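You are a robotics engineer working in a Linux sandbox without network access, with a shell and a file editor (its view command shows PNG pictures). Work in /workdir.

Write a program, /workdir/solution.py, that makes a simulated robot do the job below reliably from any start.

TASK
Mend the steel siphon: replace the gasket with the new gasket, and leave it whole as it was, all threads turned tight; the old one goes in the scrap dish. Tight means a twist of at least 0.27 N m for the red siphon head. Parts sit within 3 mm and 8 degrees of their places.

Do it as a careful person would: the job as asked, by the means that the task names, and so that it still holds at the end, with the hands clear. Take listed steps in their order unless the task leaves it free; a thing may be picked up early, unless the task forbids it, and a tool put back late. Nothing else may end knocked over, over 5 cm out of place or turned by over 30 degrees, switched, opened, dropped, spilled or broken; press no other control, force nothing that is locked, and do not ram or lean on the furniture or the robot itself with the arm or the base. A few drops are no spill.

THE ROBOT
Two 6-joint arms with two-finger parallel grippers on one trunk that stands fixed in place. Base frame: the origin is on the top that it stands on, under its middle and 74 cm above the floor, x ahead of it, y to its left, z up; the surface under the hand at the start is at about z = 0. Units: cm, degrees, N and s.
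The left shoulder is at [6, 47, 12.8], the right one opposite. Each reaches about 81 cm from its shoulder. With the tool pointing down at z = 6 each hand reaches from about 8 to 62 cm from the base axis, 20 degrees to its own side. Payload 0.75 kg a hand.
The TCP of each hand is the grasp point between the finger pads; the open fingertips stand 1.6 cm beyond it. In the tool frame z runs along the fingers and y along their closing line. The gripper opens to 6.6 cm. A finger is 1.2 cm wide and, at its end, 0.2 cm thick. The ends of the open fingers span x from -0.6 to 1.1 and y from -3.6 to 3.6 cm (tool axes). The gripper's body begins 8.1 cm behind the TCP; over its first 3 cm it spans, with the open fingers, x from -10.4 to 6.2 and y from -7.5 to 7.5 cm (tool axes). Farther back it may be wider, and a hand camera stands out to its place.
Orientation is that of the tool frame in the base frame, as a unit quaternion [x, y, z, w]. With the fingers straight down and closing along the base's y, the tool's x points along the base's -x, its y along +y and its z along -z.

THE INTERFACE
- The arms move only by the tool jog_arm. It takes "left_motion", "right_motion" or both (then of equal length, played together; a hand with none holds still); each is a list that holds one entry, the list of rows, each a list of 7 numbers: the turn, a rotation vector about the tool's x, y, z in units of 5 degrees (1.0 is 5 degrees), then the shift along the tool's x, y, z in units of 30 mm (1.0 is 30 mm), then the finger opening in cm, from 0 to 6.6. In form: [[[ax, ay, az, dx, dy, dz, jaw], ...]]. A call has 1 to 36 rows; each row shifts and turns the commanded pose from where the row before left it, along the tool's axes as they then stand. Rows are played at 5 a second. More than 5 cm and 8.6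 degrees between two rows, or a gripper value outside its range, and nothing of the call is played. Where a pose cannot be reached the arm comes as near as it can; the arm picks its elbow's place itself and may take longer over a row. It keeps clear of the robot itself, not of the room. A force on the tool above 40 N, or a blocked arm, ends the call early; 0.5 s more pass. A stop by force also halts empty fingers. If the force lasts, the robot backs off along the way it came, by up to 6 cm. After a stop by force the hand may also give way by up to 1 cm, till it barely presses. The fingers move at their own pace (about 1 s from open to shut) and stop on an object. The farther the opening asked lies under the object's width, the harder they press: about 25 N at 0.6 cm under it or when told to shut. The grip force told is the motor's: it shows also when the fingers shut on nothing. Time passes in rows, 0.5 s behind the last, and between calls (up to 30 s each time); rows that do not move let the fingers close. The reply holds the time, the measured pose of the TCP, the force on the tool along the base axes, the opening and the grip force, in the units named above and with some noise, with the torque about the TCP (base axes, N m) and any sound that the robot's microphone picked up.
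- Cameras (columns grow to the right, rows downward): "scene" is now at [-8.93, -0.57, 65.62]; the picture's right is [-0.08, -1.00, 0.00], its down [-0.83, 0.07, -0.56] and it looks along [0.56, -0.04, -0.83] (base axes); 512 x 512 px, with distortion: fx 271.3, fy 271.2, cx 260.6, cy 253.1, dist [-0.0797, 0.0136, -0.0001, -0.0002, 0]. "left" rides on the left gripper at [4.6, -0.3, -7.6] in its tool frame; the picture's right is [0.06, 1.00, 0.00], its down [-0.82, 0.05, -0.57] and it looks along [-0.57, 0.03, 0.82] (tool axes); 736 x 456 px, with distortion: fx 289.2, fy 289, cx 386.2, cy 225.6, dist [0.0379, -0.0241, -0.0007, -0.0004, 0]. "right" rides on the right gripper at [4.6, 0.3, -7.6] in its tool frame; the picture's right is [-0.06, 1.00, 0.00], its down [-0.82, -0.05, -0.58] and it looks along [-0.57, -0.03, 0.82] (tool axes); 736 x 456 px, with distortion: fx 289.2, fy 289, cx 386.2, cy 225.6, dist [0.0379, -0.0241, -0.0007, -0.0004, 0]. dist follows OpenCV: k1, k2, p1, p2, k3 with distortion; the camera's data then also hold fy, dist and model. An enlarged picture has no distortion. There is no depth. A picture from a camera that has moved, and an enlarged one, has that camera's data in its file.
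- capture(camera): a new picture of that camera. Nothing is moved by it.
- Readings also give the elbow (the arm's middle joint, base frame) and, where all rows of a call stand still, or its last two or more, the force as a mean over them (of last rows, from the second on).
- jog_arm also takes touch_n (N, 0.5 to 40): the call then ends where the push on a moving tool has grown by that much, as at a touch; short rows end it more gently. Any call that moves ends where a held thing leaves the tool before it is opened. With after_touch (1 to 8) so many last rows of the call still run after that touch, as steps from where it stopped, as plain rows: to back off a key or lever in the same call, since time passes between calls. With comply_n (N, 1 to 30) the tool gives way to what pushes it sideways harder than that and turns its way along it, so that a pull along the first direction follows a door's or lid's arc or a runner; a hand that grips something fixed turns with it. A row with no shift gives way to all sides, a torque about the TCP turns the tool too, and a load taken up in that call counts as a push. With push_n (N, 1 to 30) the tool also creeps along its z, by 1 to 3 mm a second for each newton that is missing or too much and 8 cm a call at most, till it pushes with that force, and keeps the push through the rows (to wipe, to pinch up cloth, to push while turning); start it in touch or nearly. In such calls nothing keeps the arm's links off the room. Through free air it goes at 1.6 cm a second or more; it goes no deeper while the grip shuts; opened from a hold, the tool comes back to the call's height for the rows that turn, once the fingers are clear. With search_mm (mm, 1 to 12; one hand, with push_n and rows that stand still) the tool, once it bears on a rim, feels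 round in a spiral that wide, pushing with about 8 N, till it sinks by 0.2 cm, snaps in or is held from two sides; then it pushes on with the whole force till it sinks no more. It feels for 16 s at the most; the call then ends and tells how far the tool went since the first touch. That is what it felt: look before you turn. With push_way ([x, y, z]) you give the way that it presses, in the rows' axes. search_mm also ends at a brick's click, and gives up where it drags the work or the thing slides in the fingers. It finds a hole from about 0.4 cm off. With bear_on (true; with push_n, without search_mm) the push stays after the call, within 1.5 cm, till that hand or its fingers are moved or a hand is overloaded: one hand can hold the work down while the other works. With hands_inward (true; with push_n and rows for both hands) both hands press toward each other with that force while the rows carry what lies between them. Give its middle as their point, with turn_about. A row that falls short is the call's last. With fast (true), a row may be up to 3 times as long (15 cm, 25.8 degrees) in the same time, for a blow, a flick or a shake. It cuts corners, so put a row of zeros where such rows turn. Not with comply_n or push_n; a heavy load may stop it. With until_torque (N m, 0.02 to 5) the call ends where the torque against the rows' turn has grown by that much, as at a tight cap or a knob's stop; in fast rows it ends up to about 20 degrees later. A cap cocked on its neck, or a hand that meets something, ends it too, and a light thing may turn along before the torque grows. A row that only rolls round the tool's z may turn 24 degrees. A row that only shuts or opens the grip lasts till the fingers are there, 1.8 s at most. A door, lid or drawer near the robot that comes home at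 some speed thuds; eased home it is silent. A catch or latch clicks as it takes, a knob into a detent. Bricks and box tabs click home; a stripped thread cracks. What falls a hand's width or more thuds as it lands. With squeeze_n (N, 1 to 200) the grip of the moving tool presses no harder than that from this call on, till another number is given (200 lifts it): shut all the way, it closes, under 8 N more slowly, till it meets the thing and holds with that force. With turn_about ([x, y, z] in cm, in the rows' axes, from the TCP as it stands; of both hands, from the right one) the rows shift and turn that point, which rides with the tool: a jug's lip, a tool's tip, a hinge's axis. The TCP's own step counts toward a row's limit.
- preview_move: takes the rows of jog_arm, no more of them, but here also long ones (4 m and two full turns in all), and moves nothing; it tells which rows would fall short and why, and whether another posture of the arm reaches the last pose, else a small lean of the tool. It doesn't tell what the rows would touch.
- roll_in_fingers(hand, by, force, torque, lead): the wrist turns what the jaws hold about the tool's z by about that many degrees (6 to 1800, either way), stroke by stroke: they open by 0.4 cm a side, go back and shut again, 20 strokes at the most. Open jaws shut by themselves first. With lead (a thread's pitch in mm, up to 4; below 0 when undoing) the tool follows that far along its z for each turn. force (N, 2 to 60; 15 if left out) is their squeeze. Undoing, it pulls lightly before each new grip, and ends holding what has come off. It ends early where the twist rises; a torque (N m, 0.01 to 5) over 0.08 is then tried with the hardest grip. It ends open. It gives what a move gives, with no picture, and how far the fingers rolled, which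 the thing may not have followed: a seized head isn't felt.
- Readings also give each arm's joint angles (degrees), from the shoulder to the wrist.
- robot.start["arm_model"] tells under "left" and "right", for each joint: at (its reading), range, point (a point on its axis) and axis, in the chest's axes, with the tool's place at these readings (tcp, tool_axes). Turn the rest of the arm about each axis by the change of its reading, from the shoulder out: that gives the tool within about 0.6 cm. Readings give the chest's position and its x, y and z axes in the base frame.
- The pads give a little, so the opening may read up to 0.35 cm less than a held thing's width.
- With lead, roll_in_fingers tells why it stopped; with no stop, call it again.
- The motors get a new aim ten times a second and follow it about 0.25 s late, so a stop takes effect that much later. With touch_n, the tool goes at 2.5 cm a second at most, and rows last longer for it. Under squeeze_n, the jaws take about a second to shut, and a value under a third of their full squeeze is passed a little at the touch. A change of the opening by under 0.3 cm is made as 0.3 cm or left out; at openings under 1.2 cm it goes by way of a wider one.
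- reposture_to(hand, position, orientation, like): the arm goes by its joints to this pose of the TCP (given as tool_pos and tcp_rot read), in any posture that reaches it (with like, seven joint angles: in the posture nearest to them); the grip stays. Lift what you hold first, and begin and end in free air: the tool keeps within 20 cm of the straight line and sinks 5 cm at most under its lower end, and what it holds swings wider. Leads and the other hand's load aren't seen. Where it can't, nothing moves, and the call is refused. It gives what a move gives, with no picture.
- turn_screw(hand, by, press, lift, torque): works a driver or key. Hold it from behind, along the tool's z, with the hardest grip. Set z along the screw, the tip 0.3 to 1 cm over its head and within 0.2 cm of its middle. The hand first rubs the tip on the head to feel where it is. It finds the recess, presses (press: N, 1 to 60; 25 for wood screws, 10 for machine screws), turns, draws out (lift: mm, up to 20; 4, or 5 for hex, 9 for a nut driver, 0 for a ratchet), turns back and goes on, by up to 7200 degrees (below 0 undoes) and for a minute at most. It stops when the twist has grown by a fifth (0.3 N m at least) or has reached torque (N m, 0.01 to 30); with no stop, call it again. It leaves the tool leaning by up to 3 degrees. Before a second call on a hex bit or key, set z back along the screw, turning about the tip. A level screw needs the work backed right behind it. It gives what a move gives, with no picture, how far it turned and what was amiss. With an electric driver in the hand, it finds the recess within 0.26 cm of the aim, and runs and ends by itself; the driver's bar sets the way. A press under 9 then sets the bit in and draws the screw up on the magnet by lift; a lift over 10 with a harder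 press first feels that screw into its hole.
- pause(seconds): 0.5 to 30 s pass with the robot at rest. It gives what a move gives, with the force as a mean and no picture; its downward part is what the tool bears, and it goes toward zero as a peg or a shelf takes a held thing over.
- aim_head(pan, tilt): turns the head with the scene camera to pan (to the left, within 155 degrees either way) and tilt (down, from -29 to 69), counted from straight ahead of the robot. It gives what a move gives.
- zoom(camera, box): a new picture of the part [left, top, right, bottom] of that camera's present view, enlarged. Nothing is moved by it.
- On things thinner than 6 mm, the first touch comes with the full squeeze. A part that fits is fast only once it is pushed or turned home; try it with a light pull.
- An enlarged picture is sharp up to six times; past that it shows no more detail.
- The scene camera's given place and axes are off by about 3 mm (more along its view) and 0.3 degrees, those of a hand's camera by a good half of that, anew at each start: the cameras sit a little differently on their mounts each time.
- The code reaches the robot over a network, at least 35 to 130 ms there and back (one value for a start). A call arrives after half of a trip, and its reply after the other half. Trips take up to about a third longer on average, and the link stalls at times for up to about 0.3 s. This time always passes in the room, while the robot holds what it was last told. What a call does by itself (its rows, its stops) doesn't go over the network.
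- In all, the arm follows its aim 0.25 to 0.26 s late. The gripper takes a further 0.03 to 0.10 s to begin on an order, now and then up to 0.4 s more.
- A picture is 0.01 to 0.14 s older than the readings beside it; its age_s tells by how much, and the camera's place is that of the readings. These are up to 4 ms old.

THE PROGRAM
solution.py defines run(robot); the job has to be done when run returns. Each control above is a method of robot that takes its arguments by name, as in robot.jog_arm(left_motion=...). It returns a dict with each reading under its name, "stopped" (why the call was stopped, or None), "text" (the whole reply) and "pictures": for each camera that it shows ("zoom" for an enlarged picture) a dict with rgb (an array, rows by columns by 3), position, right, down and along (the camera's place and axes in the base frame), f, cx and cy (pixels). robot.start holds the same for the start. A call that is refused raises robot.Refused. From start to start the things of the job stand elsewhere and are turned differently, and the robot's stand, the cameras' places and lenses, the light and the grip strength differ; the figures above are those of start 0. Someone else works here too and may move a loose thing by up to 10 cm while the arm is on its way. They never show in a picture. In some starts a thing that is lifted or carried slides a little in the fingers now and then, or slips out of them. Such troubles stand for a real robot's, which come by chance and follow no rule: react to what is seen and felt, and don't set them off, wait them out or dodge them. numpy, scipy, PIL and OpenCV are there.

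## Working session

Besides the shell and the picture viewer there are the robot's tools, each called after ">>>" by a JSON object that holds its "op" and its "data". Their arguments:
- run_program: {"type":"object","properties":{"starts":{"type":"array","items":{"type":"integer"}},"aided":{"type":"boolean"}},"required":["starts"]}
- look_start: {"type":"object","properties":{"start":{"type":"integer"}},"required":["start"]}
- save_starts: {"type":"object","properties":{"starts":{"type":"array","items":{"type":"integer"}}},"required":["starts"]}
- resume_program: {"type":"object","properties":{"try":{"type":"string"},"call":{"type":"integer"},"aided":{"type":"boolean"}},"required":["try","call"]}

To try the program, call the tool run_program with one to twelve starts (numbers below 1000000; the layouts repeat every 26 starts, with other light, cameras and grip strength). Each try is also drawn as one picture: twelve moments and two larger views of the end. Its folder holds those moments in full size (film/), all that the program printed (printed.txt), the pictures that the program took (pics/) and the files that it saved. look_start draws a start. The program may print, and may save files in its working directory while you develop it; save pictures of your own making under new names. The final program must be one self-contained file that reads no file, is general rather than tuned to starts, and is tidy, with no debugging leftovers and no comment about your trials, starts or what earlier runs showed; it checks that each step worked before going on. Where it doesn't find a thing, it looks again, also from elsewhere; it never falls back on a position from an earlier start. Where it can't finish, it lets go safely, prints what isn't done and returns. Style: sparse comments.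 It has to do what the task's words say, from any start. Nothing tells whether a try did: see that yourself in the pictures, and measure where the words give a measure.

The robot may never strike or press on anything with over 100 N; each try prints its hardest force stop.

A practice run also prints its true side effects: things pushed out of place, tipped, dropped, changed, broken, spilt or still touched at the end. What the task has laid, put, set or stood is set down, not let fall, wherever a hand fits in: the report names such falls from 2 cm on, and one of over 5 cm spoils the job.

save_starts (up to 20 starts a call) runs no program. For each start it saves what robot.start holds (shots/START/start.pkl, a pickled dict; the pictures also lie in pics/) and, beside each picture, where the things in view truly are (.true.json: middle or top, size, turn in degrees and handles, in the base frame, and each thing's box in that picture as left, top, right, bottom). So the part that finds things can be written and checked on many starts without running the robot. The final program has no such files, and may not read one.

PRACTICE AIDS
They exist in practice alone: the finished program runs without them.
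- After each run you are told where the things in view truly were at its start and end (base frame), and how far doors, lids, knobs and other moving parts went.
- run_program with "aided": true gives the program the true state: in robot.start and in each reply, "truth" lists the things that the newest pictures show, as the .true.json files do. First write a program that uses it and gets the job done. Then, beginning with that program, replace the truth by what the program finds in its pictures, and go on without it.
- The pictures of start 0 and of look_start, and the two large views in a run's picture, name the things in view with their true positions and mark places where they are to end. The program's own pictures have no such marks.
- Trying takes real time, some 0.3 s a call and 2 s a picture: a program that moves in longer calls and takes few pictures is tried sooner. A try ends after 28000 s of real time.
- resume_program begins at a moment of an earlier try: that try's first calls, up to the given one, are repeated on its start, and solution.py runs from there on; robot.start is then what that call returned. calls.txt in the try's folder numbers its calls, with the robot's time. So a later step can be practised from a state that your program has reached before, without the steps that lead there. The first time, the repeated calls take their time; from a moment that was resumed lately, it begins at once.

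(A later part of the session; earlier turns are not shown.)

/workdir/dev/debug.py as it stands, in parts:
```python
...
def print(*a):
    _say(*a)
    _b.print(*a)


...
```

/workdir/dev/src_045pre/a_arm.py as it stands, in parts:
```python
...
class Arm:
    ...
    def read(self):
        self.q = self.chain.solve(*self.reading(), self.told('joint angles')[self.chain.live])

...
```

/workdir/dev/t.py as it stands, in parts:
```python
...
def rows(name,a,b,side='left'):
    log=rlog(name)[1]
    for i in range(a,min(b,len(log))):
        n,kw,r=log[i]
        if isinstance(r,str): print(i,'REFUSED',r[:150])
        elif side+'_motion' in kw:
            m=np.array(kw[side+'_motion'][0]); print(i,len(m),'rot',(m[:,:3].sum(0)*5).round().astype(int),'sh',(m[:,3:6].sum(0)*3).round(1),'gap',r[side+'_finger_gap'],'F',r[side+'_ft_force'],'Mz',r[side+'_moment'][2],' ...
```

```bash
cd /workdir; ls runs/045_start102 | head -20; grep -n "stopped\|While\|Miss" runs/045_start102/debug.txt | head; grep -n -i "stop" runs/045_start102/calls.txt | head; cat dev/debug.py | head -80; cat dev/t.py
```

```text
calls.txt
debug.txt
film
film.png
g0014.jpg
g0021.jpg
g0040.jpg
g0059.jpg
g0075.jpg
g0095.jpg
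g0114.jpg
g0135.jpg
g0154.jpg
g0178.jpg
g0206.jpg
g0212.jpg
g0222.jpg
g0234.jpg
g0240.jpg
g0290.jpg
55:While fitting the new gasket: the left arm stopped: stopped in row 2 (left hand): the force on the tool passed its limit at 59 N (the readings are from after the stop); the commanded pose is now the measured one.
75:While putting the head on: the head did not go over the dip tube.
104:While putting the old gasket in the dish: the old gasket did not show as expected.


import time as _time, builtins as _b
_out = open('debug.txt', 'w')
_say = lambda *a, **k: _b.print(*a, **k, file=_out, flush=True)


def print(*a):
    _say(*a)
    _b.print(*a)


np.set_printoptions(precision=2, suppress=True, linewidth=250)
_N = lambda w: len(w.link.robot.log)
_gauge, _plan, _shut, _turn = World.gauge, World.plan, Job.shut, Job.turn_head
_match = World.match
_last = {}
_f = lambda c: '[' + ' '.join(f'{x:.2f}'.replace('0.', '.', int(abs(x) < 0.995)) if abs(x) > 0.005 else '0' for x in c) + ']'


def _m(self, *a):
    r = _match(self, *a)
    _last['n'] = _last.get('n', 0) + 1
    if r[1] > _last.get('r', (0, -1))[1]:
        _last['r'] = r
    return r


def _g(self, views, sought, *a, **k):
    ok = 'FAIL'
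    _last.clear()
    try:
        _gauge(self, views, sought, *a, **k)
        ok = ''
    finally:
        ch, ag = _last['r']
        nm = lambda o: getattr(o, 'name', getattr(o, 'side', 'scene')).split()[0]
        _say(_N(self), 'gauge' + '*' * (_last['n'] > 1) + ok, round(float(ag), 2), *[nm(o) + _f(c) for o, c in ch.items() if o in sought or o in self.arms or o is self.bottle])
        ims = []
        for v in views:
            placed = v.arm.placed(v) if v.arm else v.shifted(ch[v])
            bodies = [b for t in self.known() for b in t.bodies()] + [b for arm in self.arms if arm is not v.arm for b in arm.bodies(arm.q + arm.offsets, arm.gap)]
            im = np.ascontiguousarray(v.rgb).copy()
            for u in Outline(placed, bodies).uv:
                cv2.circle(im, (int(round(u[0] * 16)), int(round(u[1] * 16))), 14, (0, 255, 0), -1, shift=4)
            ims.append(cv2.resize(im, None, fx=456 / im.shape[0], fy=456 / im.shape[0]))
        cv2.imwrite(f'g{_N(self):04d}{ok}.jpg', np.hstack(ims)[..., ::-1])


def _p(self, arm, poses, *a, **k):
    t = _time.process_time()
    try:
        q = _plan(self, arm, poses, *a, **k)
    except Miss:
        _say(_N(self), 'noplan', arm.side, poses[0][0])
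        raise
    if len(poses) > 1:
        _say(_N(self), 'plan', arm.side, arm.chain.pose(q)[0], q.round(), 'tilt', round(np.degrees(np.arccos(-arm.chain.pose(q)[1][2, 2] * .999999))), f'{_time.process_time() - t:.1f}s')
    return q


def _s(arm, thing, *a):
    e = arm.at - arm.goal[0]
    _shut(arm, thing, *a)
    _say(len(arm.link.robot.log), 'shut', thing.name, arm.gap, arm.told('gripper_force'), 'err', _f(e), _f(arm.at - arm.goal[0]))


def _t(self, d):
    _turn(self, d)
    a = self.left
    if abs(d) > 66 or d > 0:
        _say(_N(self), 'turn', round(d), 'undone', round(self.undone), 'M', a.told('moment')[2], 'err', _f(a.at - a.goal[0]), a.gap)
    else:
        _say(f'{self.undone:.0f}:{a.twist():.2f}', end=' ')


_label, _steps = World.label_heading, Job.steps


def _l(self):
import json,pickle,glob,sys,time
for _f in sorted(glob.glob('/workdir/src/[a-z]_*.py')): exec(compile(open(_f).read(),_f,'exec'))
from PIL import Image
np.set_printoptions(precision=2,suppress=True,linewidth=200)
def load(f):
    f=f.rsplit('.',1)[0] if f.endswith(('.png','.json')) else f
    d=json.load(open(f+'.json')); d['rgb']=np.array(Image.open(f+'.png').convert('RGB')); return View(d)
def truth(s):
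    return {t['name']:{'centre':t.get('top'),**t} for t in json.load(open(f'/workdir/shots/{s}/pics/000_scene.true.json'))['things']}
def draw(v,bodies,s=2,reach=None,box=None):
    o=Outline(v,bodies)
    im=cv2.resize(v.rgb,None,fx=s,fy=s,interpolation=cv2.INTER_CUBIC)
    for u in (o.uv+0.5)*s-0.5: cv2.circle(im,(int(round(u[0])),int(round(u[1]))),1,(0,255,0),-1)
    if reach:
        for u in (o.seek(reach).uv+0.5)*s-0.5: cv2.circle(im,(int(round(u[0])),int(round(u[1]))),1,(255,0,255),-1)
    if box is not None: im=im[max(0,int(box[1]*s)):int(box[3]*s),max(0,int(box[0]*s)):int(box[2]*s)]
    return im
def grid(ims,out='/workdir/pics/m.png',cols=2):
    W=max(i.shape[1] for i in ims);H=max(i.shape[0] for i in ims)
    M=np.zeros((H*((len(ims)+cols-1)//cols),W*cols,3),np.uint8)
    for j,i in enumerate(ims): M[H*(j//cols):H*(j//cols)+i.shape[0],W*(j%cols):W*(j%cols)+i.shape[1]]=i
    Image.fromarray(M).save(out)
def logged(run):
    return pickle.load(open(glob.glob(f'/workdir/runs/{run:03d}_*/log.pkl')[0],'rb'))
def pic(log,i):
    return View(list(log[i][2]['pictures'].values())[0])
class Replay:
    """a robot whose state can be set to a moment of a log"""
    Refused=KeyError
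    def __init__(s,run): s.start,s.log=logged(run); s.i=0
    def capture(s,**k):
        d={}
        for n,kw,r in s.log[:s.i+1]:
            if not isinstance(r,str): d.update(r)
        return d
    zoom=capture
def dots(im,v,P,s=1,col=(0,255,255)):
    P=P[(P-v.p)@v.R[2]>1]
    for u in (v.project(P)+0.5)*s-0.5:
        if abs(u).max()<5000: cv2.circle(im,(int(round(u[0])),int(round(u[1]))),1,col,-1)
    return im
def replay(run,upto,src=None):
    """runs the run's own solution on its log up to a call; gives the job and the placed views of its gauges"""
    import types,os,io,contextlib
    d=glob.glob(f'/workdir/runs/{run:03d}_*')[0]; text=open(d+'/solution.py').read().split('import time as _time')[0]
    ns={}; exec(text,ns); st,log=logged(run); got={}
    class Stop(BaseException): pass
    class Rb:
        start=st; Refused=KeyError; n=0
        def __getattr__(s,name):
            def call(**k):
                if s.n>=min(upto,len(log)): raise Stop
                assert log[s.n][0]==name,(s.n,name,log[s.n][0]); s.n+=1; r=log[s.n-1][2]
                if isinstance(r,str): raise KeyError(r)
                return r
            return call
    rb=Rb(); G=ns['World'].gauge; keep={}
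    def g(self,views,sought,*a,**k):
        import copy as C
        keep['job']=self; n=rb.n
        snap=lambda: ({t.name:(t.on,None if t.p is None else t.p.copy(),t.R.copy(),t.squash) for t in self.things},[(x.offsets.copy(),x.q.copy(),x.gauged_at,x.held,x.aim) for x in self.arms],dict(self.link.state))
        got[n]=dict(views=views,sought=sought,args=(a,k),before=snap())
        try: return G(self,views,sought,*a,**k)
        finally: got[n]['after']=snap(); got[n]['placed']=[v.arm.placed(v) if v.arm else v for v in views]
    ns['World'].gauge=g
    with contextlib.suppress(Stop,ns['Miss']),contextlib.redirect_stdout(io.StringIO()): ns['run'](rb)
    ns['World'].gauge=G
    return keep['job'],got,ns
def restore(job,snap):
    for t in job.things: t.on,t.p,t.R,t.squash=snap[0][t.name]
    for a,s in zip(job.arms,snap[1]): a.offsets,a.q,a.gauged_at,a.held,a.aim=s
    job.link.state=dict(snap[2])
def rlog(name): return pickle.load(open(f'/workdir/runs/{name}/log.pkl','rb'))
def rows(name,a,b,side='left'):
    log=rlog(name)[1]
    for i in range(a,min(b,len(log))):
        n,kw,r=log[i]
        if isinstance(r,str): print(i,'REFUSED',r[:150])
        elif side+'_motion' in kw:
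            m=np.array(kw[side+'_motion'][0]); print(i,len(m),'rot',(m[:,:3].sum(0)*5).round().astype(int),'sh',(m[:,3:6].sum(0)*3).round(1),'gap',r[side+'_finger_gap'],'F',r[side+'_ft_force'],'Mz',r[side+'_moment'][2],'p',r[side+'_tool_pos'],'STOP'*bool(r['stopped']))
```

```bash
cd /workdir; sed -n 150,394p src/a_arm.py
```

```text
        return self.told('tool_pos'), Rotation.from_quat(self.told('tcp_rot')).as_matrix()

    def read(self):
        self.q = self.chain.solve(*self.reading(), self.told('joint angles')[self.chain.live])

    @property
    def gap(self):
        return float(self.told('finger_gap'))

    @property
    def at(self):
        return self.pose(self.q)[0]

    @property
    def goal(self):
        return self.pose(self.aim)

    def pose(self, q):
        return self.chain.pose(q + self.offsets)

    def frame(self, changes=()):
        return self.pose(self.q + (changes[self] if self in changes else 0))

    def adopt(self, change):
        self.offsets, self.gauged_at = self.offsets + change, self.q

    def doubt(self):
        """How far the offsets may be off; that grows with the way from where they were last measured."""
        if self.gauged_at is None:
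            return MISREADING
        return MISREADING * min(0.15 + np.abs(self.q - self.gauged_at)[:5].max() / 100, 0.6)

    def bodies(self, q, gap):
        """The gripper and the links as they stand at the true joint angles q."""
        p, R, points, _ = self.chain.links(q)
        hand = fingers(gap, FINGER_BULK) + [(block, np.zeros(3), EYE) for block in GRIPPER]
        links = []
        for start, end in ((points[1], points[2]), (points[2], points[4])):
            along, across = unit(end - start), unit(np.cross(end - start, UP + 1e-6))
            links.append((LINK, start, np.column_stack([across, np.cross(along, across), along])))
        return [(shape, p + R @ place, R @ axes) for shape, place, axes in hand] + links[::-1]

    def azimuth(self, p):
        return heading(p - self.chain.shoulder)

    def leaned(self, p, R):
        """R, leaning outward just enough for the arm to reach p."""
        chain = self.chain
        axis = unit(np.cross(p - chain.shoulder, UP))
        for angle in np.arange(0, 45, 0.5):
            tilted = turn(axis * angle) @ R
            if norm(p - chain.hand * tilted[:, 2] - chain.shoulder) < chain.upper + chain.fore - 1.2:
                break
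        return tilted

    def raised(self, q, height):
        """The true joint angles that hold the tool at least that high over where q has it."""
        p, R = self.chain.pose(q)
        p = p + UP * max(height - p[2], 0)
        return self.chain.solve(p, self.leaned(p, R), q)

    def backed(self, q, distance):
        p, R = self.chain.pose(q)
        p = p - distance * R[:, 2]
        return self.chain.solve(p, self.leaned(p, R), q)

    def carrying(self, p, yaw):
        """The tool's pose that has the held thing upright at p, or as nearly upright as the arm's reach allows."""
        R = turn(UP * yaw) @ self.held.R.T
        R = self.leaned(p - R @ self.held.p, R)
        return p - R @ self.held.p, R

    def lead(self, q):
        """How far the command has to lie beyond q."""
        p, _, points, axes = self.chain.links(q)
        sag = np.zeros(6)
        sag[1:3] = 0.0205 * np.cross(0.75 * points[4] + 0.25 * p - points[1:3], UP) @ axes[1]
        sag[3:5] = 0.011 * axes[3:5] @ np.cross(p - points[4], UP)
        friction = np.array([0.2, 0.15 + 0.5 * abs(sag[1]), 0.4, 0.2, 0.07, 0.12])
        return sag + friction * self.way + self.trim + self.load

    def play(self, poses, **options):
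        rows = []
        for p, R in poses:
            p0, R0 = self.command
            w = turn_of(R0.T @ R)
            n = int(max(norm(p - p0) / 4.5, norm(w) / 8.2)) + 1
            for k in range(n):
                shift = (p - p0) @ R0 @ turn(w * k / n)
                rows.append([*map(float, w / n / 5), *map(float, shift / n / 3), float(self.jaw)])
            self.command = p, R
        for k in range(0, len(rows), 36):
            reply = self.link.call('jog_arm', **{f'{self.side}_motion': [rows[k:k + 36]]}, **options)
            trouble = reply['stopped'] or ('out of reach' in reply['text'] and 'it could not reach its aim')
            if trouble:
                self.aim, self.command = self.q, self.reading()
                self.load[:] = 0
            if self.held and self.gap < self.held.width / 2:
                lost, self.held = self.held, None
                lost.on = lost.p = None
                raise Miss(f'the {lost.name} slipped out of the {self.side} hand')
            if trouble:
                raise Miss(f'the {self.side} arm stopped: {trouble}')

    def follow(self, path, start=None):
        last, poses = self.aim if start is None else start, []
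        for q in path:
            self.way = np.clip(self.way + (q - last) / 0.06, -1, 1)
            poses.append(self.chain.pose(q + self.lead(q)))
            last = q
        self.aim = last
        self.play(poses)

    @staticmethod
    def eased(seconds):
        u = np.linspace(0, 1, int(seconds * 6.25) + 2)[1:]
        return u - 0.25 * np.sin(2 * np.pi * u) / (2 * np.pi)

    def line(self, p, R=None, speed=10.0, rest=0):
        p0, R0 = self.goal
        w = np.zeros(3) if R is None else turn_of(R @ R0.T)
        q, path = self.aim + self.offsets, []
        for s in self.eased(max(norm(p - p0) / speed, norm(w) / 35)):
            q = self.chain.solve(p0 + s * (p - p0), turn(s * w) @ R0, q)
            path.append(q - self.offsets)
        self.follow(path + path[-1:] * rest)

    def back(self, distance, speed=8.0):
        self.line(*self.chain.pose(self.backed(self.aim + self.offsets, distance)), speed=speed)

    def step(self, shift, speed=10.0, rest=0):
        self.line(self.goal[0] + shift, speed=speed, rest=rest)

    def swing(self, q, speed=35.0):
        """Goes by the joints to the readings q."""
        self.follow([self.aim + s * (q - self.aim) for s in self.eased(np.abs(q - self.aim).max() / speed)])

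    def rolled(self, degrees):
        """The aim with the last joint turned, anticlockwise as seen from behind the tool."""
        _, R, _, axes = self.chain.links(self.aim)
        return self.aim - np.eye(6)[5] * degrees * np.sign(axes[5] @ R[:, 2])

    def roll(self, degrees):
        self.swing(self.rolled(degrees), speed=48)

    def wiggle(self, degrees):
        self.follow([self.rolled(degrees * share) for share in (0.5, 1, 1, 0.5, 0, -0.5, -1, -1, -0.5, 0)])

    def stir(self, radius):
        """Goes round in a level spiral, out to that radius and back."""
        (p, R), u = self.goal, np.linspace(0, 1, 33)[1:]
        places = [p + radius * np.sin(np.pi * s) * toward(1080 * s) for s in u]
        self.follow([self.chain.solve(place, R, self.aim + self.offsets) - self.offsets for place in places])

    def twist(self):
        """The torque that resists a clockwise roll."""
        return -float(self.told('moment') @ self.reading()[1][:, 2])

    def settle(self, tolerance=0.05):
        p, R = self.goal
        for corrections in range(4):
            q = self.q
            at, axes = self.pose(q)
            if norm(p - at) > (1.2 if corrections else 2.5):
                self.aim = q
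                self.back(4)
                raise Miss(f'the {self.side} hand is held up')
            if norm(p - at) < tolerance and norm(turn_of(R @ axes.T)) < 8 * tolerance:
                break
            error = self.aim - q
            short = (np.abs(self.way) > 0.9) & (error * self.way > 0)
            self.trim = np.clip(0.9 * self.trim + 0.3 * error * short, -1, 1)
            self.follow([self.aim], start=q)

    def reposture(self, q):
        """Goes to the readings q in one move of the robot's own, which also sets its commanded pose anew."""
        self.way, self.trim, self.load = np.zeros((3, 6))
        p, R = self.chain.pose(q + self.lead(q))
        like = np.zeros(7)
        like[self.chain.live] = q
        self.link.call('reposture_to', hand=self.side, position=p.tolist(),
                       orientation=Rotation.from_matrix(R).as_quat().tolist(), like=like.tolist())
        self.command, self.aim = (p, R), q
        if np.abs(self.q - q).max() > 15:
            self.aim = self.q
            raise Miss(f'the {self.side} arm did not reach its posture')

    def grip(self, jaw, squeeze=200):
        self.jaw = jaw
        self.play([self.command] * 2, squeeze_n=squeeze)

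    def hold(self, thing):
        """Notes that a thing is now between the fingers, which have centred it."""
        (p, R), (origin, axes) = thing.frame(), self.frame()
        if thing.round:
            R = turn(UP * (heading(axes[:, 1]) - 90))
        thing.on, thing.p, thing.R = self, (p - origin) @ axes * [1, 0, 1], axes.T @ R
        self.held = thing

    def release(self, jaw=OPEN):
        self.held = None
        self.grip(jaw)

    def press(self, newtons):
        """Leans on the joints so that the tool pushes down with that force where it stands."""
        p, _, points, axes = self.chain.links(self.aim)
        self.load = np.cross(axes, p - points) @ (-UP * newtons) / 100 / STIFFNESS
        self.follow([self.aim] * 2)

    def lag(self):
        return self.at[2] - self.goal[0][2]

    def lower(self, height):
        """Sinks in small steps until the held thing stands, as it should at about that height; tells whether it does."""
        least = self.lag()
        for _ in range(40):
            self.step(-0.2 * UP, speed=2)
            least, above = min(least, self.lag()), self.held.at[2] - height
            if self.lag() > least + (0.35 if above < 0.4 else 0.7):
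                self.follow([self.q], start=self.q)
                return True
            if above < -1.5:
                break
        return False

    def look(self, box=None):
        """A picture of the hand's camera, placed in the tool's frame."""
        taken = self.link.picture(self.side, box)
        R = taken.R.T @ self.mount.R
        self.q = self.chain.solve(taken.p - R @ self.mount.p, R, self.q)
        view = taken.moved(self.camera.p, self.camera.R)
        view.arm, view.q, view.cover = self, self.q, (copy(view), fingers(self.gap, FINGER_BULK))
        return view

    def placed(self, view, change=0.0):
        return view.carried(*self.pose(view.q + change))

    def calibrate_camera(self):
        """Finds how the camera sits on its mount from where it sees the fingertips."""
        view = self.link.picture(self.side).moved(self.mount.p, self.mount.R)
        tips = fingers(self.gap, FINGER_TIP) + fingers(self.gap, FINGER_ROOT)
        x, agreeing, wanted = fit(lambda x: [(view.shifted(x), tips)], [0.2] * 6, (24, 12, 6, 3))
        if agreeing.sum() < 0.6 * wanted.sum():
            raise Miss(f'the {self.side} camera does not show its fingertips clearly')
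        self.camera = view.shifted(x)
```

```bash
cd /workdir; export OMP_NUM_THREADS=1; sed -n 18,125p runs/045_start102/debug.txt | cut -c1-220; ls runs/045_start102/*.jpg | xargs -n1 basename | tr '\n' ' '
```

```text
105 turn 180 undone 841 M -0.21 err [-.14 .06 -.07] 5.09
114 gauge 0.96 bottle[0 -.04 0 0 0 0] left[-.01 .01 .01 .04 0 .02] head[0 0 .03 0 0 -.88]
label -181 undone 840 122 shut head 5.08 28.1 err [.05 -.03 -.11] [-.01 .05 -.16]
124 turn 181 undone 1021 M -0.16 err [-.04 .19 -.06] 5.08
135 gauge 1.0 bottle[.02 -.01 0 0 0 0] left[.01 0 0 -.07 0 -.01] head[0 0 .02 0 0 -.57]
label -181 undone 1020 143 shut head 4.99 27.7 err [-.02 -.04 -.05] [-.09 -.06 .07]
145 turn 75 undone 1095 M -0.3 err [-.06 .04 .12] 4.97
154 gauge 0.99 bottle[-.01 .04 0 0 0 0] left[0 -.05 -.04 -.07 -.03 -.02] head[0 0 0 0 0 -.09]
label -181 undone 1095 162 shut head 5.13 28.1 err [0 0 -.05] [-.11 0 -.14]
164 turn 15 undone 1110 M -0.13 err [-.06 -.07 -.06] 5.13
---- live from here
169 plan left [ 3.11 17.83  2.66] [ 95.   2. 130.   0.  49.  35.] tilt 0 0.1s
178 gauge* 0.93 bottle[.08 .01 0 0 0 0] left[-.06 .32 -.10 -.04 .57 -.03] head[-.19 -.04 3.85 .70 -1.51 1.71]
193 STEP lifting the dip tube out 305 14:35:34
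206 gauge 0.91 bottle[-.16 .31 0 0 0 0] right[.18 -.24 -.29 -1.28 .87 -.18] dip[-.01 0 .05 0 0 0]
212 gauge 0.78 bottle[-.03 -.03 0 0 0 0] right[0 .10 .06 .01 .02 -.21] dip[-.01 0 -.03 0 0 0]
218 shut dip tube 3.44 28.1 err [-.03 -.03 -.15] [-.04 -.04 -.06]
222 gauge 0.73 bottle[-.01 -.09 0 0 0 0] right[-.24 -.02 .20 .88 -1.18 -.95] dip[.01 -.03 -.14 0 .32 -.21] old[-.03 -.01 -.10 0 0 0]
223 STEP taking the old gasket out 350 14:36:41
225 neck empty False
225 plan left [20.52  9.38 19.9 ] [69.  9. 85. -0. 87. -6.] tilt 0 0.1s
234 gauge 0.76 bottle[.12 -.21 0 0 0 0] left[-.07 -.32 .15 .45 -.65 .39] old[0 -.01 .07 0 0 0]
240 gauge 0.82 bottle[-.07 .01 0 0 0 0] left[-.01 .07 .07 .06 -.34 -.02] old[0 0 .11 0 0 0]
g[3.67 z19.96] g[3.04 z20.26] g[2.99 z20.26] 254 shut old gasket 2.99 16.3 err [-.17 0 -.04] [-.17 0 -.04]
w[4 -0.05] w[-1 -0.02] w[-5 0.07] w[-1 0.11] w[-5 0.17] w[-6 0.27] w[-1 0.31] w[-6 0.37] w[-0 0.45] w[-2 0.53] w[-1 1.06] 281 plan left [13.43 -4.77  2.36] [ 82.  40.  68.  -0.  72. -23.] tilt 0 0.1s
281 plan right [13.21 -4.67  2.35] [  80.   23.   98.   -0.   59. -130.] tilt 0 0.3s
290 gauge 0.82 bottle[.11 .01 0 0 0 0] left[0 0 0 0 0 0] old[.15 .01 -.17 -.51 7.03 0]
301 STEP fitting the new gasket 457 14:41:54
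302 plan left [14.62 28.07  2.35] [ 65. -12. 147.   0.  45.  50.] tilt 0 0.4s
311 gauge 0.85 bottle[0 0 0 0 0 0] new[.11 -.53 0 0 0 0] left[-.07 -.23 -.02 .19 -.20 1.24]
316 gauge 0.83 bottle[0 0 0 0 0 0] new[.05 -.03 0 0 0 0] left[0 -.02 -.01 -.03 -.14 .05]
g[3.22 z2.30] 322 shut new gasket 3.22 14.7 err [.06 -.08 -.07] [.10 -.06 -.05]
323 plan left [21.05  9.63 21.8 ] [68.  8. 81.  0. 90. 83.] tilt 0 0.1s
332 gauge 0.8 bottle[0 .03 0 0 0 0] left[.20 -.02 -.21 -.55 1.04 -1.51] new[-.02 -.01 .02 .97 -2.64 0]
339 gauge 0.83 bottle[.05 .03 0 0 0 0] left[.02 .04 .03 -.08 -.02 -.04] new[.05 -.02 -.05 1.40 1.96 0]
w[9 0.65] 348 plan left [20.76  9.25 20.2 ] [69.  9. 84. -0. 88. -6.] tilt 0 0.1s
356 gauge 0.83 bottle[.03 -.03 0 0 0 0] left[-.01 -.01 .02 .04 -.10 -.08] new[0 0 .31 .47 -4.56 0]
While fitting the new gasket: the left arm stopped: stopped in row 2 (left hand): the force on the tool passed its limit at 59 N (the readings are from after the stop); the commanded pose is now the measured one.
375 STEP fitting the new gasket 551 14:45:29
377 neck empty False
377 plan left [20.79  9.22 20.5 ] [69.  9. 83. -0. 88. -6.] tilt 0 0.1s
381 gauge 0.84 bottle[-.04 .06 0 0 0 0] left[-.11 -.08 .04 .06 -.01 -.22] new[0 .01 -.20 2.32 4.38 0]
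396 gauge 0.84 bottle[.07 -.12 0 0 0 0] left[.02 .12 .11 -.01 -.18 -.19] new[-.03 .01 .07 -.27 -1.82 0]
396 STEP putting the dip tube back 574 14:46:27
401 neck empty False
408 gauge 0.66 bottle[-.02 .07 0 0 0 0] right[-.13 -.14 .01 -.19 -.22 -.12] dip[-.06 -.01 0 0 .68 .40] new[-.01 0 -.03 0 0 0]
415 gauge 0.7 bottle[.03 .01 0 0 0 0] right[-.01 .03 .02 .02 .08 .02] dip[-.02 0 .02 0 -.06 -.02] new[-.01 0 0 0 0 0]
421 gauge 0.69 bottle[-.01 .04 0 0 0 0] right[-.01 -.01 -.01 .03 .02 .04] dip[-.03 -.01 .05 0 .01 .06] new[-.01 0 -.01 0 0 0]
426 gauge 0.68 bottle[.02 .02 0 0 0 0] right[-.01 0 0 .01 .02 -.03] dip[0 0 0 0 -.03 0] new[0 0 -.01 0 0 0]
441 gauge 0.75 bottle[-.03 .03 0 0 0 0] right[-.03 0 .05 -.61 .59 .69] dip[-.06 -.01 .10 0 0 0]
441 STEP putting the head on 624 14:48:39
label -181 454 gauge 0.95 bottle[.14 -.30 0 0 0 0] head[-.18 .31 0 0 0 .99] left[.32 -.18 .36 -.37 .19 .35]
457 gauge 0.96 bottle[-.01 .02 0 0 0 0] head[-.01 .03 0 0 0 .08] left[0 .02 .02 -.04 .09 .03]
463 shut head 5.13 28.4 err [.01 -.03 .04] [-.01 .10 -.14]
477 gauge 0.89 bottle[-.10 .28 0 0 0 0] left[-.23 -.03 .18 -.01 -.31 .01] right[-.12 .04 .16 .83 -.10 -.23] head[.02 -.04 -.07 .52 -.44 .69] dip[-.05 .07 -.08 0 0 0]
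485 gauge 0.85 bottle[-.02 .02 0 0 0 0] left[0 0 .02 .02 .18 -.16] right[-.01 .03 .05 .15 -.11 -.02] head[0 0 0 -.01 .07 -.01] dip[0 .02 -.02 0 0 0]
493 gauge* 0.78 bottle[-.02 -.02 0 0 0 0] left[.07 -.01 -.02 .01 -.10 -1.00] right[-.01 .05 .05 .09 -.06 -.14] head[.02 .02 0 -.19 .11 .11] dip[.01 0 .02 0 0 0]
While putting the head on: the head did not go over the dip tube.
511 STEP putting the head on 741 14:51:44
518 plan left [ 9.01 24.04  2.59] [ 83.  -8. 142.  -0.  46.  -6.] tilt 0 0.1s
525 gauge 0.9 bottle[-.07 0 0 0 0 0] left[-.14 .04 -.48 .81 .36 1.15] head[.17 0 -.15 2.06 4.25 0]
label -182 549 gauge 0.97 bottle[.15 -.35 0 0 0 0] head[.26 .08 0 0 0 -.72] left[.04 -.04 .05 -.38 -.14 0]
551 gauge 0.97 bottle[.03 .03 0 0 0 0] head[.04 .03 0 0 0 .01] left[.01 .03 .04 -.17 .03 .05]
553 shut head 5.13 28.0 err [-.01 .01 -.02] [-.05 .06 -.09]
567 gauge 0.94 bottle[-.02 .21 0 0 0 0] left[-.11 .17 .23 -.05 -.36 1.27] right[-.06 -.33 .42 .28 .26 -.22] head[-.09 -.05 -.07 .56 -.42 .39] dip[.02 .01 -.04 0 0 0]
575 gauge 0.91 bottle[.02 .06 0 0 0 0] left[.01 -.03 -.03 -.10 .06 .16] right[-.02 .02 .02 .16 .01 .03] head[.01 0 .01 -.01 .14 -.05] dip[.01 .01 0 0 0 0]
581 gauge* 0.77 bottle[.01 -.14 0 0 0 0] left[.10 -.01 -.02 .06 -.31 -.98] right[.01 .10 .06 .06 -.03 -.25] head[.01 .02 0 -.18 .10 .14] dip[0 -.01 .03 0 0 0]
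595 STEP tightening the head 880 14:55:15
607 gauge 0.96 bottle[-.14 .19 0 0 0 0] left[.04 -.08 -.15 .04 .12 -.39] head[0 0 0 0 0 .05]
611 gauge 0.96 bottle[.02 .04 0 0 0 0] left[.01 -.02 -.02 -.03 .10 -.01] head[0 0 .02 0 0 -.05]
label -183 undone 1003 619 shut head 5.02 28.3 err [.02 .03 .01] [.07 .03 .01]
938:0.16 873:0.14 823:0.15 634 gauge 0.97 bottle[-.04 -.01 0 0 0 0] left[-.01 0 -.01 .04 .04 .02] head[0 0 .06 0 0 -.39]
label -183 undone 823 642 shut head 5.0 28.0 err [.02 0 .01] [0 .04 .02]
758:0.14 693:0.18 643:0.15 654 gauge 0.99 bottle[-.14 .05 0 0 0 0] left[0 -.01 -.02 -.09 .02 -.03] head[0 0 .03 0 0 .29]
label -183 undone 643 658 shut head 5.04 28.4 err [-.02 0 0] [-.01 .03 -.01]
578:0.15 513:0.20 463:0.14 670 gauge 0.99 bottle[-.19 .03 0 0 0 0] left[-.02 .01 0 .08 .03 .02] head[0 0 .06 0 0 -.59]
label -185 undone 464 678 shut head 5.0 27.5 err [.01 .06 .02] [0 .02 .03]
399:0.19 334:0.17 285:0.14 690 gauge 0.99 bottle[.03 .03 0 0 0 0] left[.01 -.01 -.01 -.05 .03 -.02] head[0 0 .05 0 0 .80]
label -185 undone 285 696 shut head 5.02 27.7 err [-.02 -.01 -.04] [-.08 .03 -.04]
220:0.16 155:0.14 105:0.16 707 gauge 0.99 bottle[-.11 .02 0 0 0 0] left[-.01 .01 0 .08 0 .02] head[0 0 .07 0 0 -.20]
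label -185 undone 104 715 shut head 5.0 28.4 err [.17 .10 .03] [.18 .04 .03]
39:0.15 33:0.16 27:0.14 21:0.23 15:0.30 11:0.40 7:0.51 3:0.61 -1:0.63 -5:0.66 733 gauge 0.99 bottle[-.01 -.01 0 0 0 0] left[-.01 0 0 .13 -.05 .11] head[0 0 .06 0 0 .45]
label -186 undone -3 737 STEP putting the old gasket in the dish 1102 15:00:46
739 plan right [13.84 -4.42  2.35] [ 80.  24.  97.  -0.  59. -25.] tilt 0 0.3s
740 plan right [13.84 -4.42  2.35] [ 80.  24.  97.  -0.  59. -25.] tilt 0 0.3s
747 gaugeFAIL 0.0 bottle[.06 -.01 0 0 0 0] old[0 0 0 0 0 0] right[.09 -.18 -.16 .45 -.03 -.56]
While putting the old gasket in the dish: the old gasket did not show as expected.
756 STEP putting the old gasket in the dish 1133 15:01:16
759 plan right [15.96 -9.75  2.35] [ 75.  16. 109.  -0.  54. -30.] tilt 0 0.3s
760 plan right [15.96 -9.75  2.35] [ 75.  16. 109.  -0.  54. -30.] tilt 0 0.3s
768 gauge 0.85 bottle[.01 -.03 0 0 0 0] old[-.11 -.25 0 0 0 0] right[.07 -.36 -.42 .29 .82 -.61]
773 gauge 0.8 bottle[.05 -.08 0 0 0 0] old[.07 .05 0 0 0 0] right[.01 .08 .06 .06 -.11 -.11]
g[3.13 z2.31] 775 shut old gasket 3.13 14.4 err [.02 -.01 .04] [-.03 -.03 -.04]
776 plan right [ 26.   -20.63   2.71] [ 53.   8. 122.  -0.  51.  53.] tilt 0 0.1s
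782 gauge 0.86 bottle[0 0 0 0 0 0] right[-.27 0 -.14 -.99 -.23 0] old[-.07 .02 .37 -2.76 -1.88 0]
782 gauge 0.97 bottle[0 0 0 0 0 0] scrap[.05 .01 0 0 0 .03] right[0 0 0 -.02 -.03 0]
The gasket is replaced, the head is tight and the old gasket is in the dish.
g0014.jpg g0021.jpg g0040.jpg g0059.jpg g0075.jpg g0095.jpg g0114.jpg g0135.jpg g0154.jpg g0178.jpg g0206.jpg g0212.jpg g0222.jpg g0234.jpg g0240.jpg g0290.jpg g0311.jpg g0316.jpg g0332.jpg g0339.jpg g0356.jpg g0381.jpg g0396.jpg g0408.jpg g0415.jpg g0421.jpg g0426.jpg g0441.jpg g0454.jpg g0457.jpg g0477.jpg g0485.jpg g0493.jpg g0525.jpg g0549.jpg g0551.jpg g0567.jpg g0575.jpg g0581.jpg g0607.jpg g0611.jpg g0634.jpg g0654.jpg g0670.jpg g0690.jpg g0707.jpg g0733.jpg g0747FAIL.jpg g0768.jpg g0773.jpg g0782.jpg 
```

```bash
cd /workdir; export OMP_NUM_THREADS=1; python3 - <<'E'
exec(open('dev/t.py').read())
rows('045_start102',339,397)
print()
rows('045_start102',485,512)
print()
rows('045_start102',575,596)
E
python3 - <<'E'
from PIL import Image
ims=[Image.open(f'/workdir/runs/045_start102/g{n}.jpg') for n in ('0356','0493','0581')]
W=max(i.width for i in ims); M=Image.new('RGB',(W,456*3))
for k,i in enumerate(ims): M.paste(i,(0,456*k))
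M.save('/workdir/pics/m.png'); print(M.size)
E
```

```text
339 1 rot [-2 -2  0] sh [ 0.  -0.5  0.7] gap 3.17 F [-2.0, 8.2, -2.9] Mz -0.11 p [21.86, 9.48, 20.87] 
340 1 rot [0 0 0] sh [-0.1  0.1  0.1] gap 3.17 F [-3.1, 7.0, -2.4] Mz -0.04 p [21.84, 9.45, 20.74] 
341 1 rot [0 0 0] sh [-0.   0.4 -0.4] gap 3.17 F [-0.2, -0.7, -1.6] Mz -0.07 p [21.76, 9.64, 20.76] 
342 1 rot [0 0 0] sh [-0.  -0.1 -0. ] gap 3.17 F [0.7, -1.5, -1.6] Mz 0.12 p [21.68, 9.61, 20.77] 
343 1 rot [0 0 0] sh [-0.1 -0.   0. ] gap 3.17 F [2.7, -7.2, 1.2] Mz 0.02 p [21.85, 9.49, 20.79] 
344 5 rot [-1  0  0] sh [ 0.1 -0.1  1.5] gap 3.19 F [-1.2, -1.3, 10.6] Mz 0.1 p [21.79, 9.47, 20.56] 
345 10 rot [0 0 0] sh [ 0.  0. -0.] gap 3.11 F [-1.2, 0.0, 8.6] Mz -0.11 p [21.64, 9.49, 20.34] 
346 2 rot [0 0 0] sh [0. 0. 0.] gap 6.61 F [-1.0, 0.3, 2.2] Mz -0.08 p [21.75, 9.47, 20.13] 
347 4 rot [0 0 0] sh [-0.3 -0.3 -4. ] gap 6.61 F [-3.1, 7.7, -3.7] Mz -0.09 p [21.94, 9.28, 23.66] 
348 5 rot [ 0  0 -1] sh [-0.2  0.3 -7. ] gap 6.61 F [-4.5, 8.8, -6.0] Mz -0.01 p [21.85, 9.38, 30.63] 
349 16 rot [ 1 -2 91] sh [ 0.6  0.  -0.5] gap 6.61 F [3.3, -9.0, 4.6] Mz 0.06 p [21.52, 8.94, 30.61] 
350 5 rot [0 0 1] sh [ 0.  -0.3  6.9] gap 6.61 F [4.5, -8.7, 3.7] Mz 0.08 p [21.47, 8.92, 23.7] 
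351 1 rot [0 0 0] sh [ 0.1  0.1 -0. ] gap 6.61 F [2.8, -8.6, 3.1] Mz 0.07 p [21.4, 9.01, 23.71] 
352 1 rot [0 0 0] sh [ 0.  0. -0.] gap 6.61 F [2.0, -8.8, 3.1] Mz 0.12 p [21.31, 9.05, 23.82] 
353 1 rot [0 0 0] sh [0.  0.2 0. ] gap 6.61 F [1.8, -6.2, 1.4] Mz 0.06 p [21.35, 9.07, 23.83] 
354 1 rot [0 0 0] sh [ 0. -0.  0.] gap 6.61 F [2.5, -5.5, 1.9] Mz -0.11 p [21.4, 9.11, 23.82] 
356 2 rot [0 0 0] sh [0. 0. 0.] gap 2.18 F [1.7, -4.4, 1.4] Mz -0.1 p [21.44, 9.14, 23.83] 
357 4 rot [0 0 0] sh [ 0.  -0.1  2.1] gap 2.18 F [2.6, -9.4, 2.5] Mz -0.08 p [21.44, 9.16, 21.59] 
358 1 rot [0 0 0] sh [-0.1 -0.1 -0.1] gap 2.18 F [3.6, -5.4, 0.3] Mz -0.06 p [21.45, 9.14, 21.62] 
359 1 rot [0 0 0] sh [ 0. -0. -0.] gap 2.18 F [2.3, -8.7, 0.7] Mz 0.01 p [21.43, 9.15, 21.74] 
360 1 rot [0 0 0] sh [-0.2  0.   0.2] gap 2.18 F [0.9, -0.9, -0.1] Mz 0.03 p [21.38, 9.14, 21.73] 
361 1 rot [0 0 0] sh [-0.2  0.   0.2] gap 2.18 F [-4.2, 6.8, -3.1] Mz 0.09 p [21.38, 9.1, 21.68] 
362 3 rot [0 1 0] sh [ 0.2 -0.1  1.3] gap 2.2 F [1.4, -3.8, 10.9] Mz 0.05 p [21.57, 8.95, 21.2] 
363 2 rot [1 2 0] sh [ 0.2 -0.2  1.3] gap 2.2 F [2.7, -5.2, 21.0] Mz -0.02 p [21.56, 8.96, 21.09] 
364 2 rot [0 1 0] sh [ 0.1 -0.1  0.5] gap 2.2 F [2.0, -3.7, 24.6] Mz 0.03 p [21.55, 8.96, 21.09] 
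365 2 rot [0 1 0] sh [ 0.1 -0.1  0.5] gap 2.18 F [-0.3, 1.1, -0.8] Mz -0.05 p [21.28, 9.05, 21.09] STOP
366 2 rot [0 0 0] sh [0. 0. 0.] gap 6.55 F [0.6, -3.7, 1.5] Mz 0.0 p [21.35, 8.94, 21.08] 
367 4 rot [ 0 -1 -1] sh [-0.   0.4 -4.8] gap 6.55 F [-0.4, 0.0, -4.0] Mz 0.12 p [21.15, 9.11, 25.23] 
368 6 rot [ 0  0 -1] sh [-0.   0.2 -5.6] gap 6.55 F [-3.4, 8.0, -6.6] Mz 0.07 p [21.05, 9.26, 31.58] 
372 1 rot [0 0 0] sh [0. 0. 0.] gap 6.55 F [-1.9, 2.1, -1.7] Mz -0.01 p [21.05, 9.28, 31.62] 
373 13 rot [ -3   6 -76] sh [22.6 36.4 -0.7] gap 6.55 F [4.9, 0.1, 6.0] Mz -0.1 p [30.34, 47.66, 34.02] 
374 1 rot [0 0 0] sh [0. 0. 0.] gap 6.55 F [5.1, -0.8, 5.0] Mz -0.1 p [30.32, 47.66, 34.0] 
377 1 rot [0 0 0] sh [0. 0. 0.] gap 6.55 F [5.0, -0.7, 3.9] Mz -0.1 p [30.3, 47.67, 33.99] 
378 13 rot [ 1 -5 76] sh [-19.2 -39.2   0.9] gap 6.55 F [-2.4, 8.1, -5.9] Mz 0.08 p [21.28, 9.02, 30.57] 
379 5 rot [0 0 1] sh [ 0.5 -0.4  6.5] gap 6.55 F [3.2, -8.3, 3.6] Mz 0.05 p [21.33, 9.13, 23.8] 
381 2 rot [0 0 0] sh [0. 0. 0.] gap 2.23 F [0.3, -0.7, -0.6] Mz -0.04 p [21.31, 9.27, 23.8] 
382 4 rot [0 0 0] sh [ 0.  -0.2  2.1] gap 2.23 F [3.6, -8.6, 4.1] Mz -0.07 p [21.34, 9.18, 21.62] 
383 1 rot [0 0 0] sh [ 0.   0.1 -0. ] gap 2.23 F [3.2, -9.1, 3.0] Mz -0.09 p [21.25, 9.14, 21.64] 
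384 1 rot [0 0 0] sh [ 0.  0. -0.] gap 2.23 F [3.5, -8.5, 3.4] Mz -0.05 p [21.24, 9.19, 21.66] 
385 1 rot [0 0 0] sh [-0.2  0.1 -0.1] gap 2.23 F [-0.6, 0.9, -3.1] Mz -0.04 p [21.21, 9.26, 21.68] 
386 1 rot [0 1 0] sh [-0.2  0.   0.5] gap 2.23 F [-2.3, 5.3, -3.3] Mz -0.05 p [21.17, 9.21, 21.75] 
387 3 rot [0 1 0] sh [ 0.2 -0.1  1.3] gap 2.23 F [0.7, -3.8, 11.6] Mz -0.09 p [21.16, 9.21, 21.08] 
388 2 rot [0 2 0] sh [ 0.2 -0.2  1.3] gap 2.23 F [-1.2, 1.2, 21.3] Mz -0.05 p [21.16, 9.21, 21.08] 
389 2 rot [0 1 0] sh [ 0.1 -0.1  0.5] gap 2.23 F [-0.6, -1.4, 27.6] Mz -0.01 p [21.16, 9.21, 21.08] 
390 2 rot [0 1 0] sh [ 0.1 -0.1  0.5] gap 2.23 F [-0.5, 0.3, 31.3] Mz -0.09 p [21.16, 9.21, 21.09] 
391 2 rot [-1 -4  0] sh [-0.3  0.3 -2.4] gap 2.23 F [-1.9, 2.5, 6.4] Mz 0.0 p [21.17, 9.22, 21.08] 
392 3 rot [ 0 -1  0] sh [-0.2  0.2 -3.4] gap 2.23 F [-3.8, 7.8, -4.0] Mz 0.02 p [21.27, 9.19, 23.73] 
393 2 rot [0 0 0] sh [0. 0. 0.] gap 6.59 F [-1.4, 3.1, -0.6] Mz -0.07 p [21.32, 9.15, 23.78] 
396 5 rot [ 0  0 -1] sh [ 0.   0.3 -7. ] gap 6.59 F [-4.0, 7.6, -6.0] Mz 0.01 p [21.25, 9.24, 30.73] 

485 7 rot [ 0 -1  0] sh [ 0.3 -0.3  2.8] gap 5.13 F [4.1, -9.7, 2.1] Mz -0.07 p [21.28, 9.36, 23.91] 
486 1 rot [0 0 0] sh [ 0.1  0.2 -0. ] gap 5.13 F [4.1, -9.4, 3.3] Mz 0.04 p [21.29, 9.33, 23.9] 
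487 1 rot [0 0 0] sh [-0.4  0.2  0.4] gap 5.13 F [-1.8, 4.7, -3.4] Mz 0.0 p [21.31, 9.36, 23.91] 
488 1 rot [0 0 0] sh [-0. -0. -0.] gap 5.13 F [-2.3, 7.4, -5.2] Mz 0.04 p [21.28, 9.37, 23.99] 
489 1 rot [0 0 0] sh [ 0.3 -0.  -0.4] gap 5.13 F [1.3, -5.3, -0.4] Mz 0.07 p [21.32, 9.3, 23.98] 
493 2 rot [ 1  0 -1] sh [ 0.1 -0.2  0.8] gap 5.13 F [2.1, -5.4, 2.6] Mz -0.1 p [21.35, 9.46, 23.53] 
494 1 rot [0 1 0] sh [-0.2 -0.   0.8] gap 5.13 F [-0.3, 1.4, -0.5] Mz -0.08 p [21.31, 9.51, 23.13] 
495 1 rot [ 0 -1  0] sh [-0.2  0.1 -0.4] gap 5.13 F [-3.4, 6.9, -4.5] Mz -0.05 p [21.3, 9.39, 23.18] 
496 1 rot [-1  0  0] sh [ 0.2  0.1 -0.5] gap 5.13 F [-2.0, 2.9, -4.2] Mz 0.06 p [21.32, 9.38, 23.24] 
497 1 rot [0 0 0] sh [ 0.1 -0.1 -0.3] gap 5.13 F [2.9, -7.2, 0.5] Mz -0.06 p [21.47, 9.34, 23.3] 
498 10 rot [0 1 0] sh [ 0.1 -0.2  3. ] gap 5.17 F [1.9, -0.6, 18.8] Mz -0.09 p [21.45, 9.42, 22.75] 
499 2 rot [0 0 0] sh [0. 0. 0.] gap 5.17 F [0.4, -0.2, 19.9] Mz -0.06 p [21.45, 9.42, 22.74] 
500 11 rot [ 0  0 -1] sh [-0.3  0.4 -6.8] gap 5.17 F [-3.4, 8.3, -6.4] Mz 0.1 p [21.45, 9.43, 27.71] 
501 4 rot [0 0 0] sh [ 0.1  0.1 -3.2] gap 5.17 F [-3.9, 8.0, -8.2] Mz 0.05 p [21.28, 9.32, 30.91] 

575 7 rot [ 0 -1  1] sh [ 0.4 -0.3  2.8] gap 5.13 F [2.5, -9.8, 1.6] Mz 0.06 p [21.28, 9.49, 24.06] 
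576 1 rot [-1  0  0] sh [-0.2  0.3 -0.2] gap 5.13 F [1.5, -2.5, -1.1] Mz 0.01 p [21.33, 9.46, 24.2] 
577 1 rot [1 1 0] sh [ 0.1 -0.1  0.7] gap 5.13 F [1.1, -4.0, 2.3] Mz -0.09 p [21.36, 9.46, 24.12] 
581 2 rot [ 1  1 -1] sh [-0.1 -0.   1.1] gap 5.13 F [1.0, -0.8, 2.1] Mz -0.07 p [21.36, 9.5, 23.41] 
582 1 rot [ 0 -1  0] sh [-0.2  0.1 -0.4] gap 5.13 F [-1.5, 8.2, -5.8] Mz -0.09 p [21.31, 9.53, 23.25] 
583 1 rot [0 0 0] sh [ 0.   0.  -0.1] gap 5.13 F [-1.8, 2.4, -2.9] Mz -0.11 p [21.29, 9.36, 23.31] 
584 1 rot [-1  0  0] sh [ 0.4  0.  -0.5] gap 5.13 F [2.2, -7.6, 0.5] Mz 0.0 p [21.39, 9.37, 23.37] 
585 1 rot [0 0 0] sh [ 0.  -0.1  0.1] gap 5.13 F [3.3, -9.5, 1.9] Mz -0.05 p [21.37, 9.46, 23.3] 
586 10 rot [0 0 0] sh [-0.1 -0.2  2.7] gap 5.15 F [-0.5, -3.9, 8.9] Mz 0.05 p [21.23, 9.45, 21.87] 
587 2 rot [1 2 0] sh [ 0.1 -0.2  1.2] gap 5.13 F [0.2, -4.1, 11.3] Mz 0.01 p [21.11, 9.55, 20.77] 
589 5 rot [ 0  0 26] sh [ 0.1  0.1 -0.1] gap 5.13 F [-1.2, -1.0, 6.0] Mz 0.16 p [21.15, 9.55, 20.75] 
590 5 rot [ 0  0 26] sh [-0.  0.  0.] gap 5.13 F [-1.3, -1.2, 7.5] Mz 0.16 p [21.18, 9.55, 20.71] 
591 5 rot [ 0  0 26] sh [-0.1  0.   0. ] gap 5.13 F [-0.4, -1.1, 7.0] Mz 0.18 p [21.22, 9.56, 20.68] 
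592 2 rot [-2  1  0] sh [ 0.2  0.1 -1.2] gap 5.13 F [-2.4, 4.3, -8.2] Mz 0.07 p [21.22, 9.56, 20.68] 
593 2 rot [0 0 0] sh [0. 0. 0.] gap 6.61 F [0.6, -2.6, -1.2] Mz 0.09 p [21.27, 9.45, 20.7] 
594 6 rot [ 0  0 -1] sh [ 0.3  0.4 -6.1] gap 6.61 F [-3.1, 7.5, -4.6] Mz -0.06 p [21.33, 9.34, 27.42] 
(1931, 1368)
```

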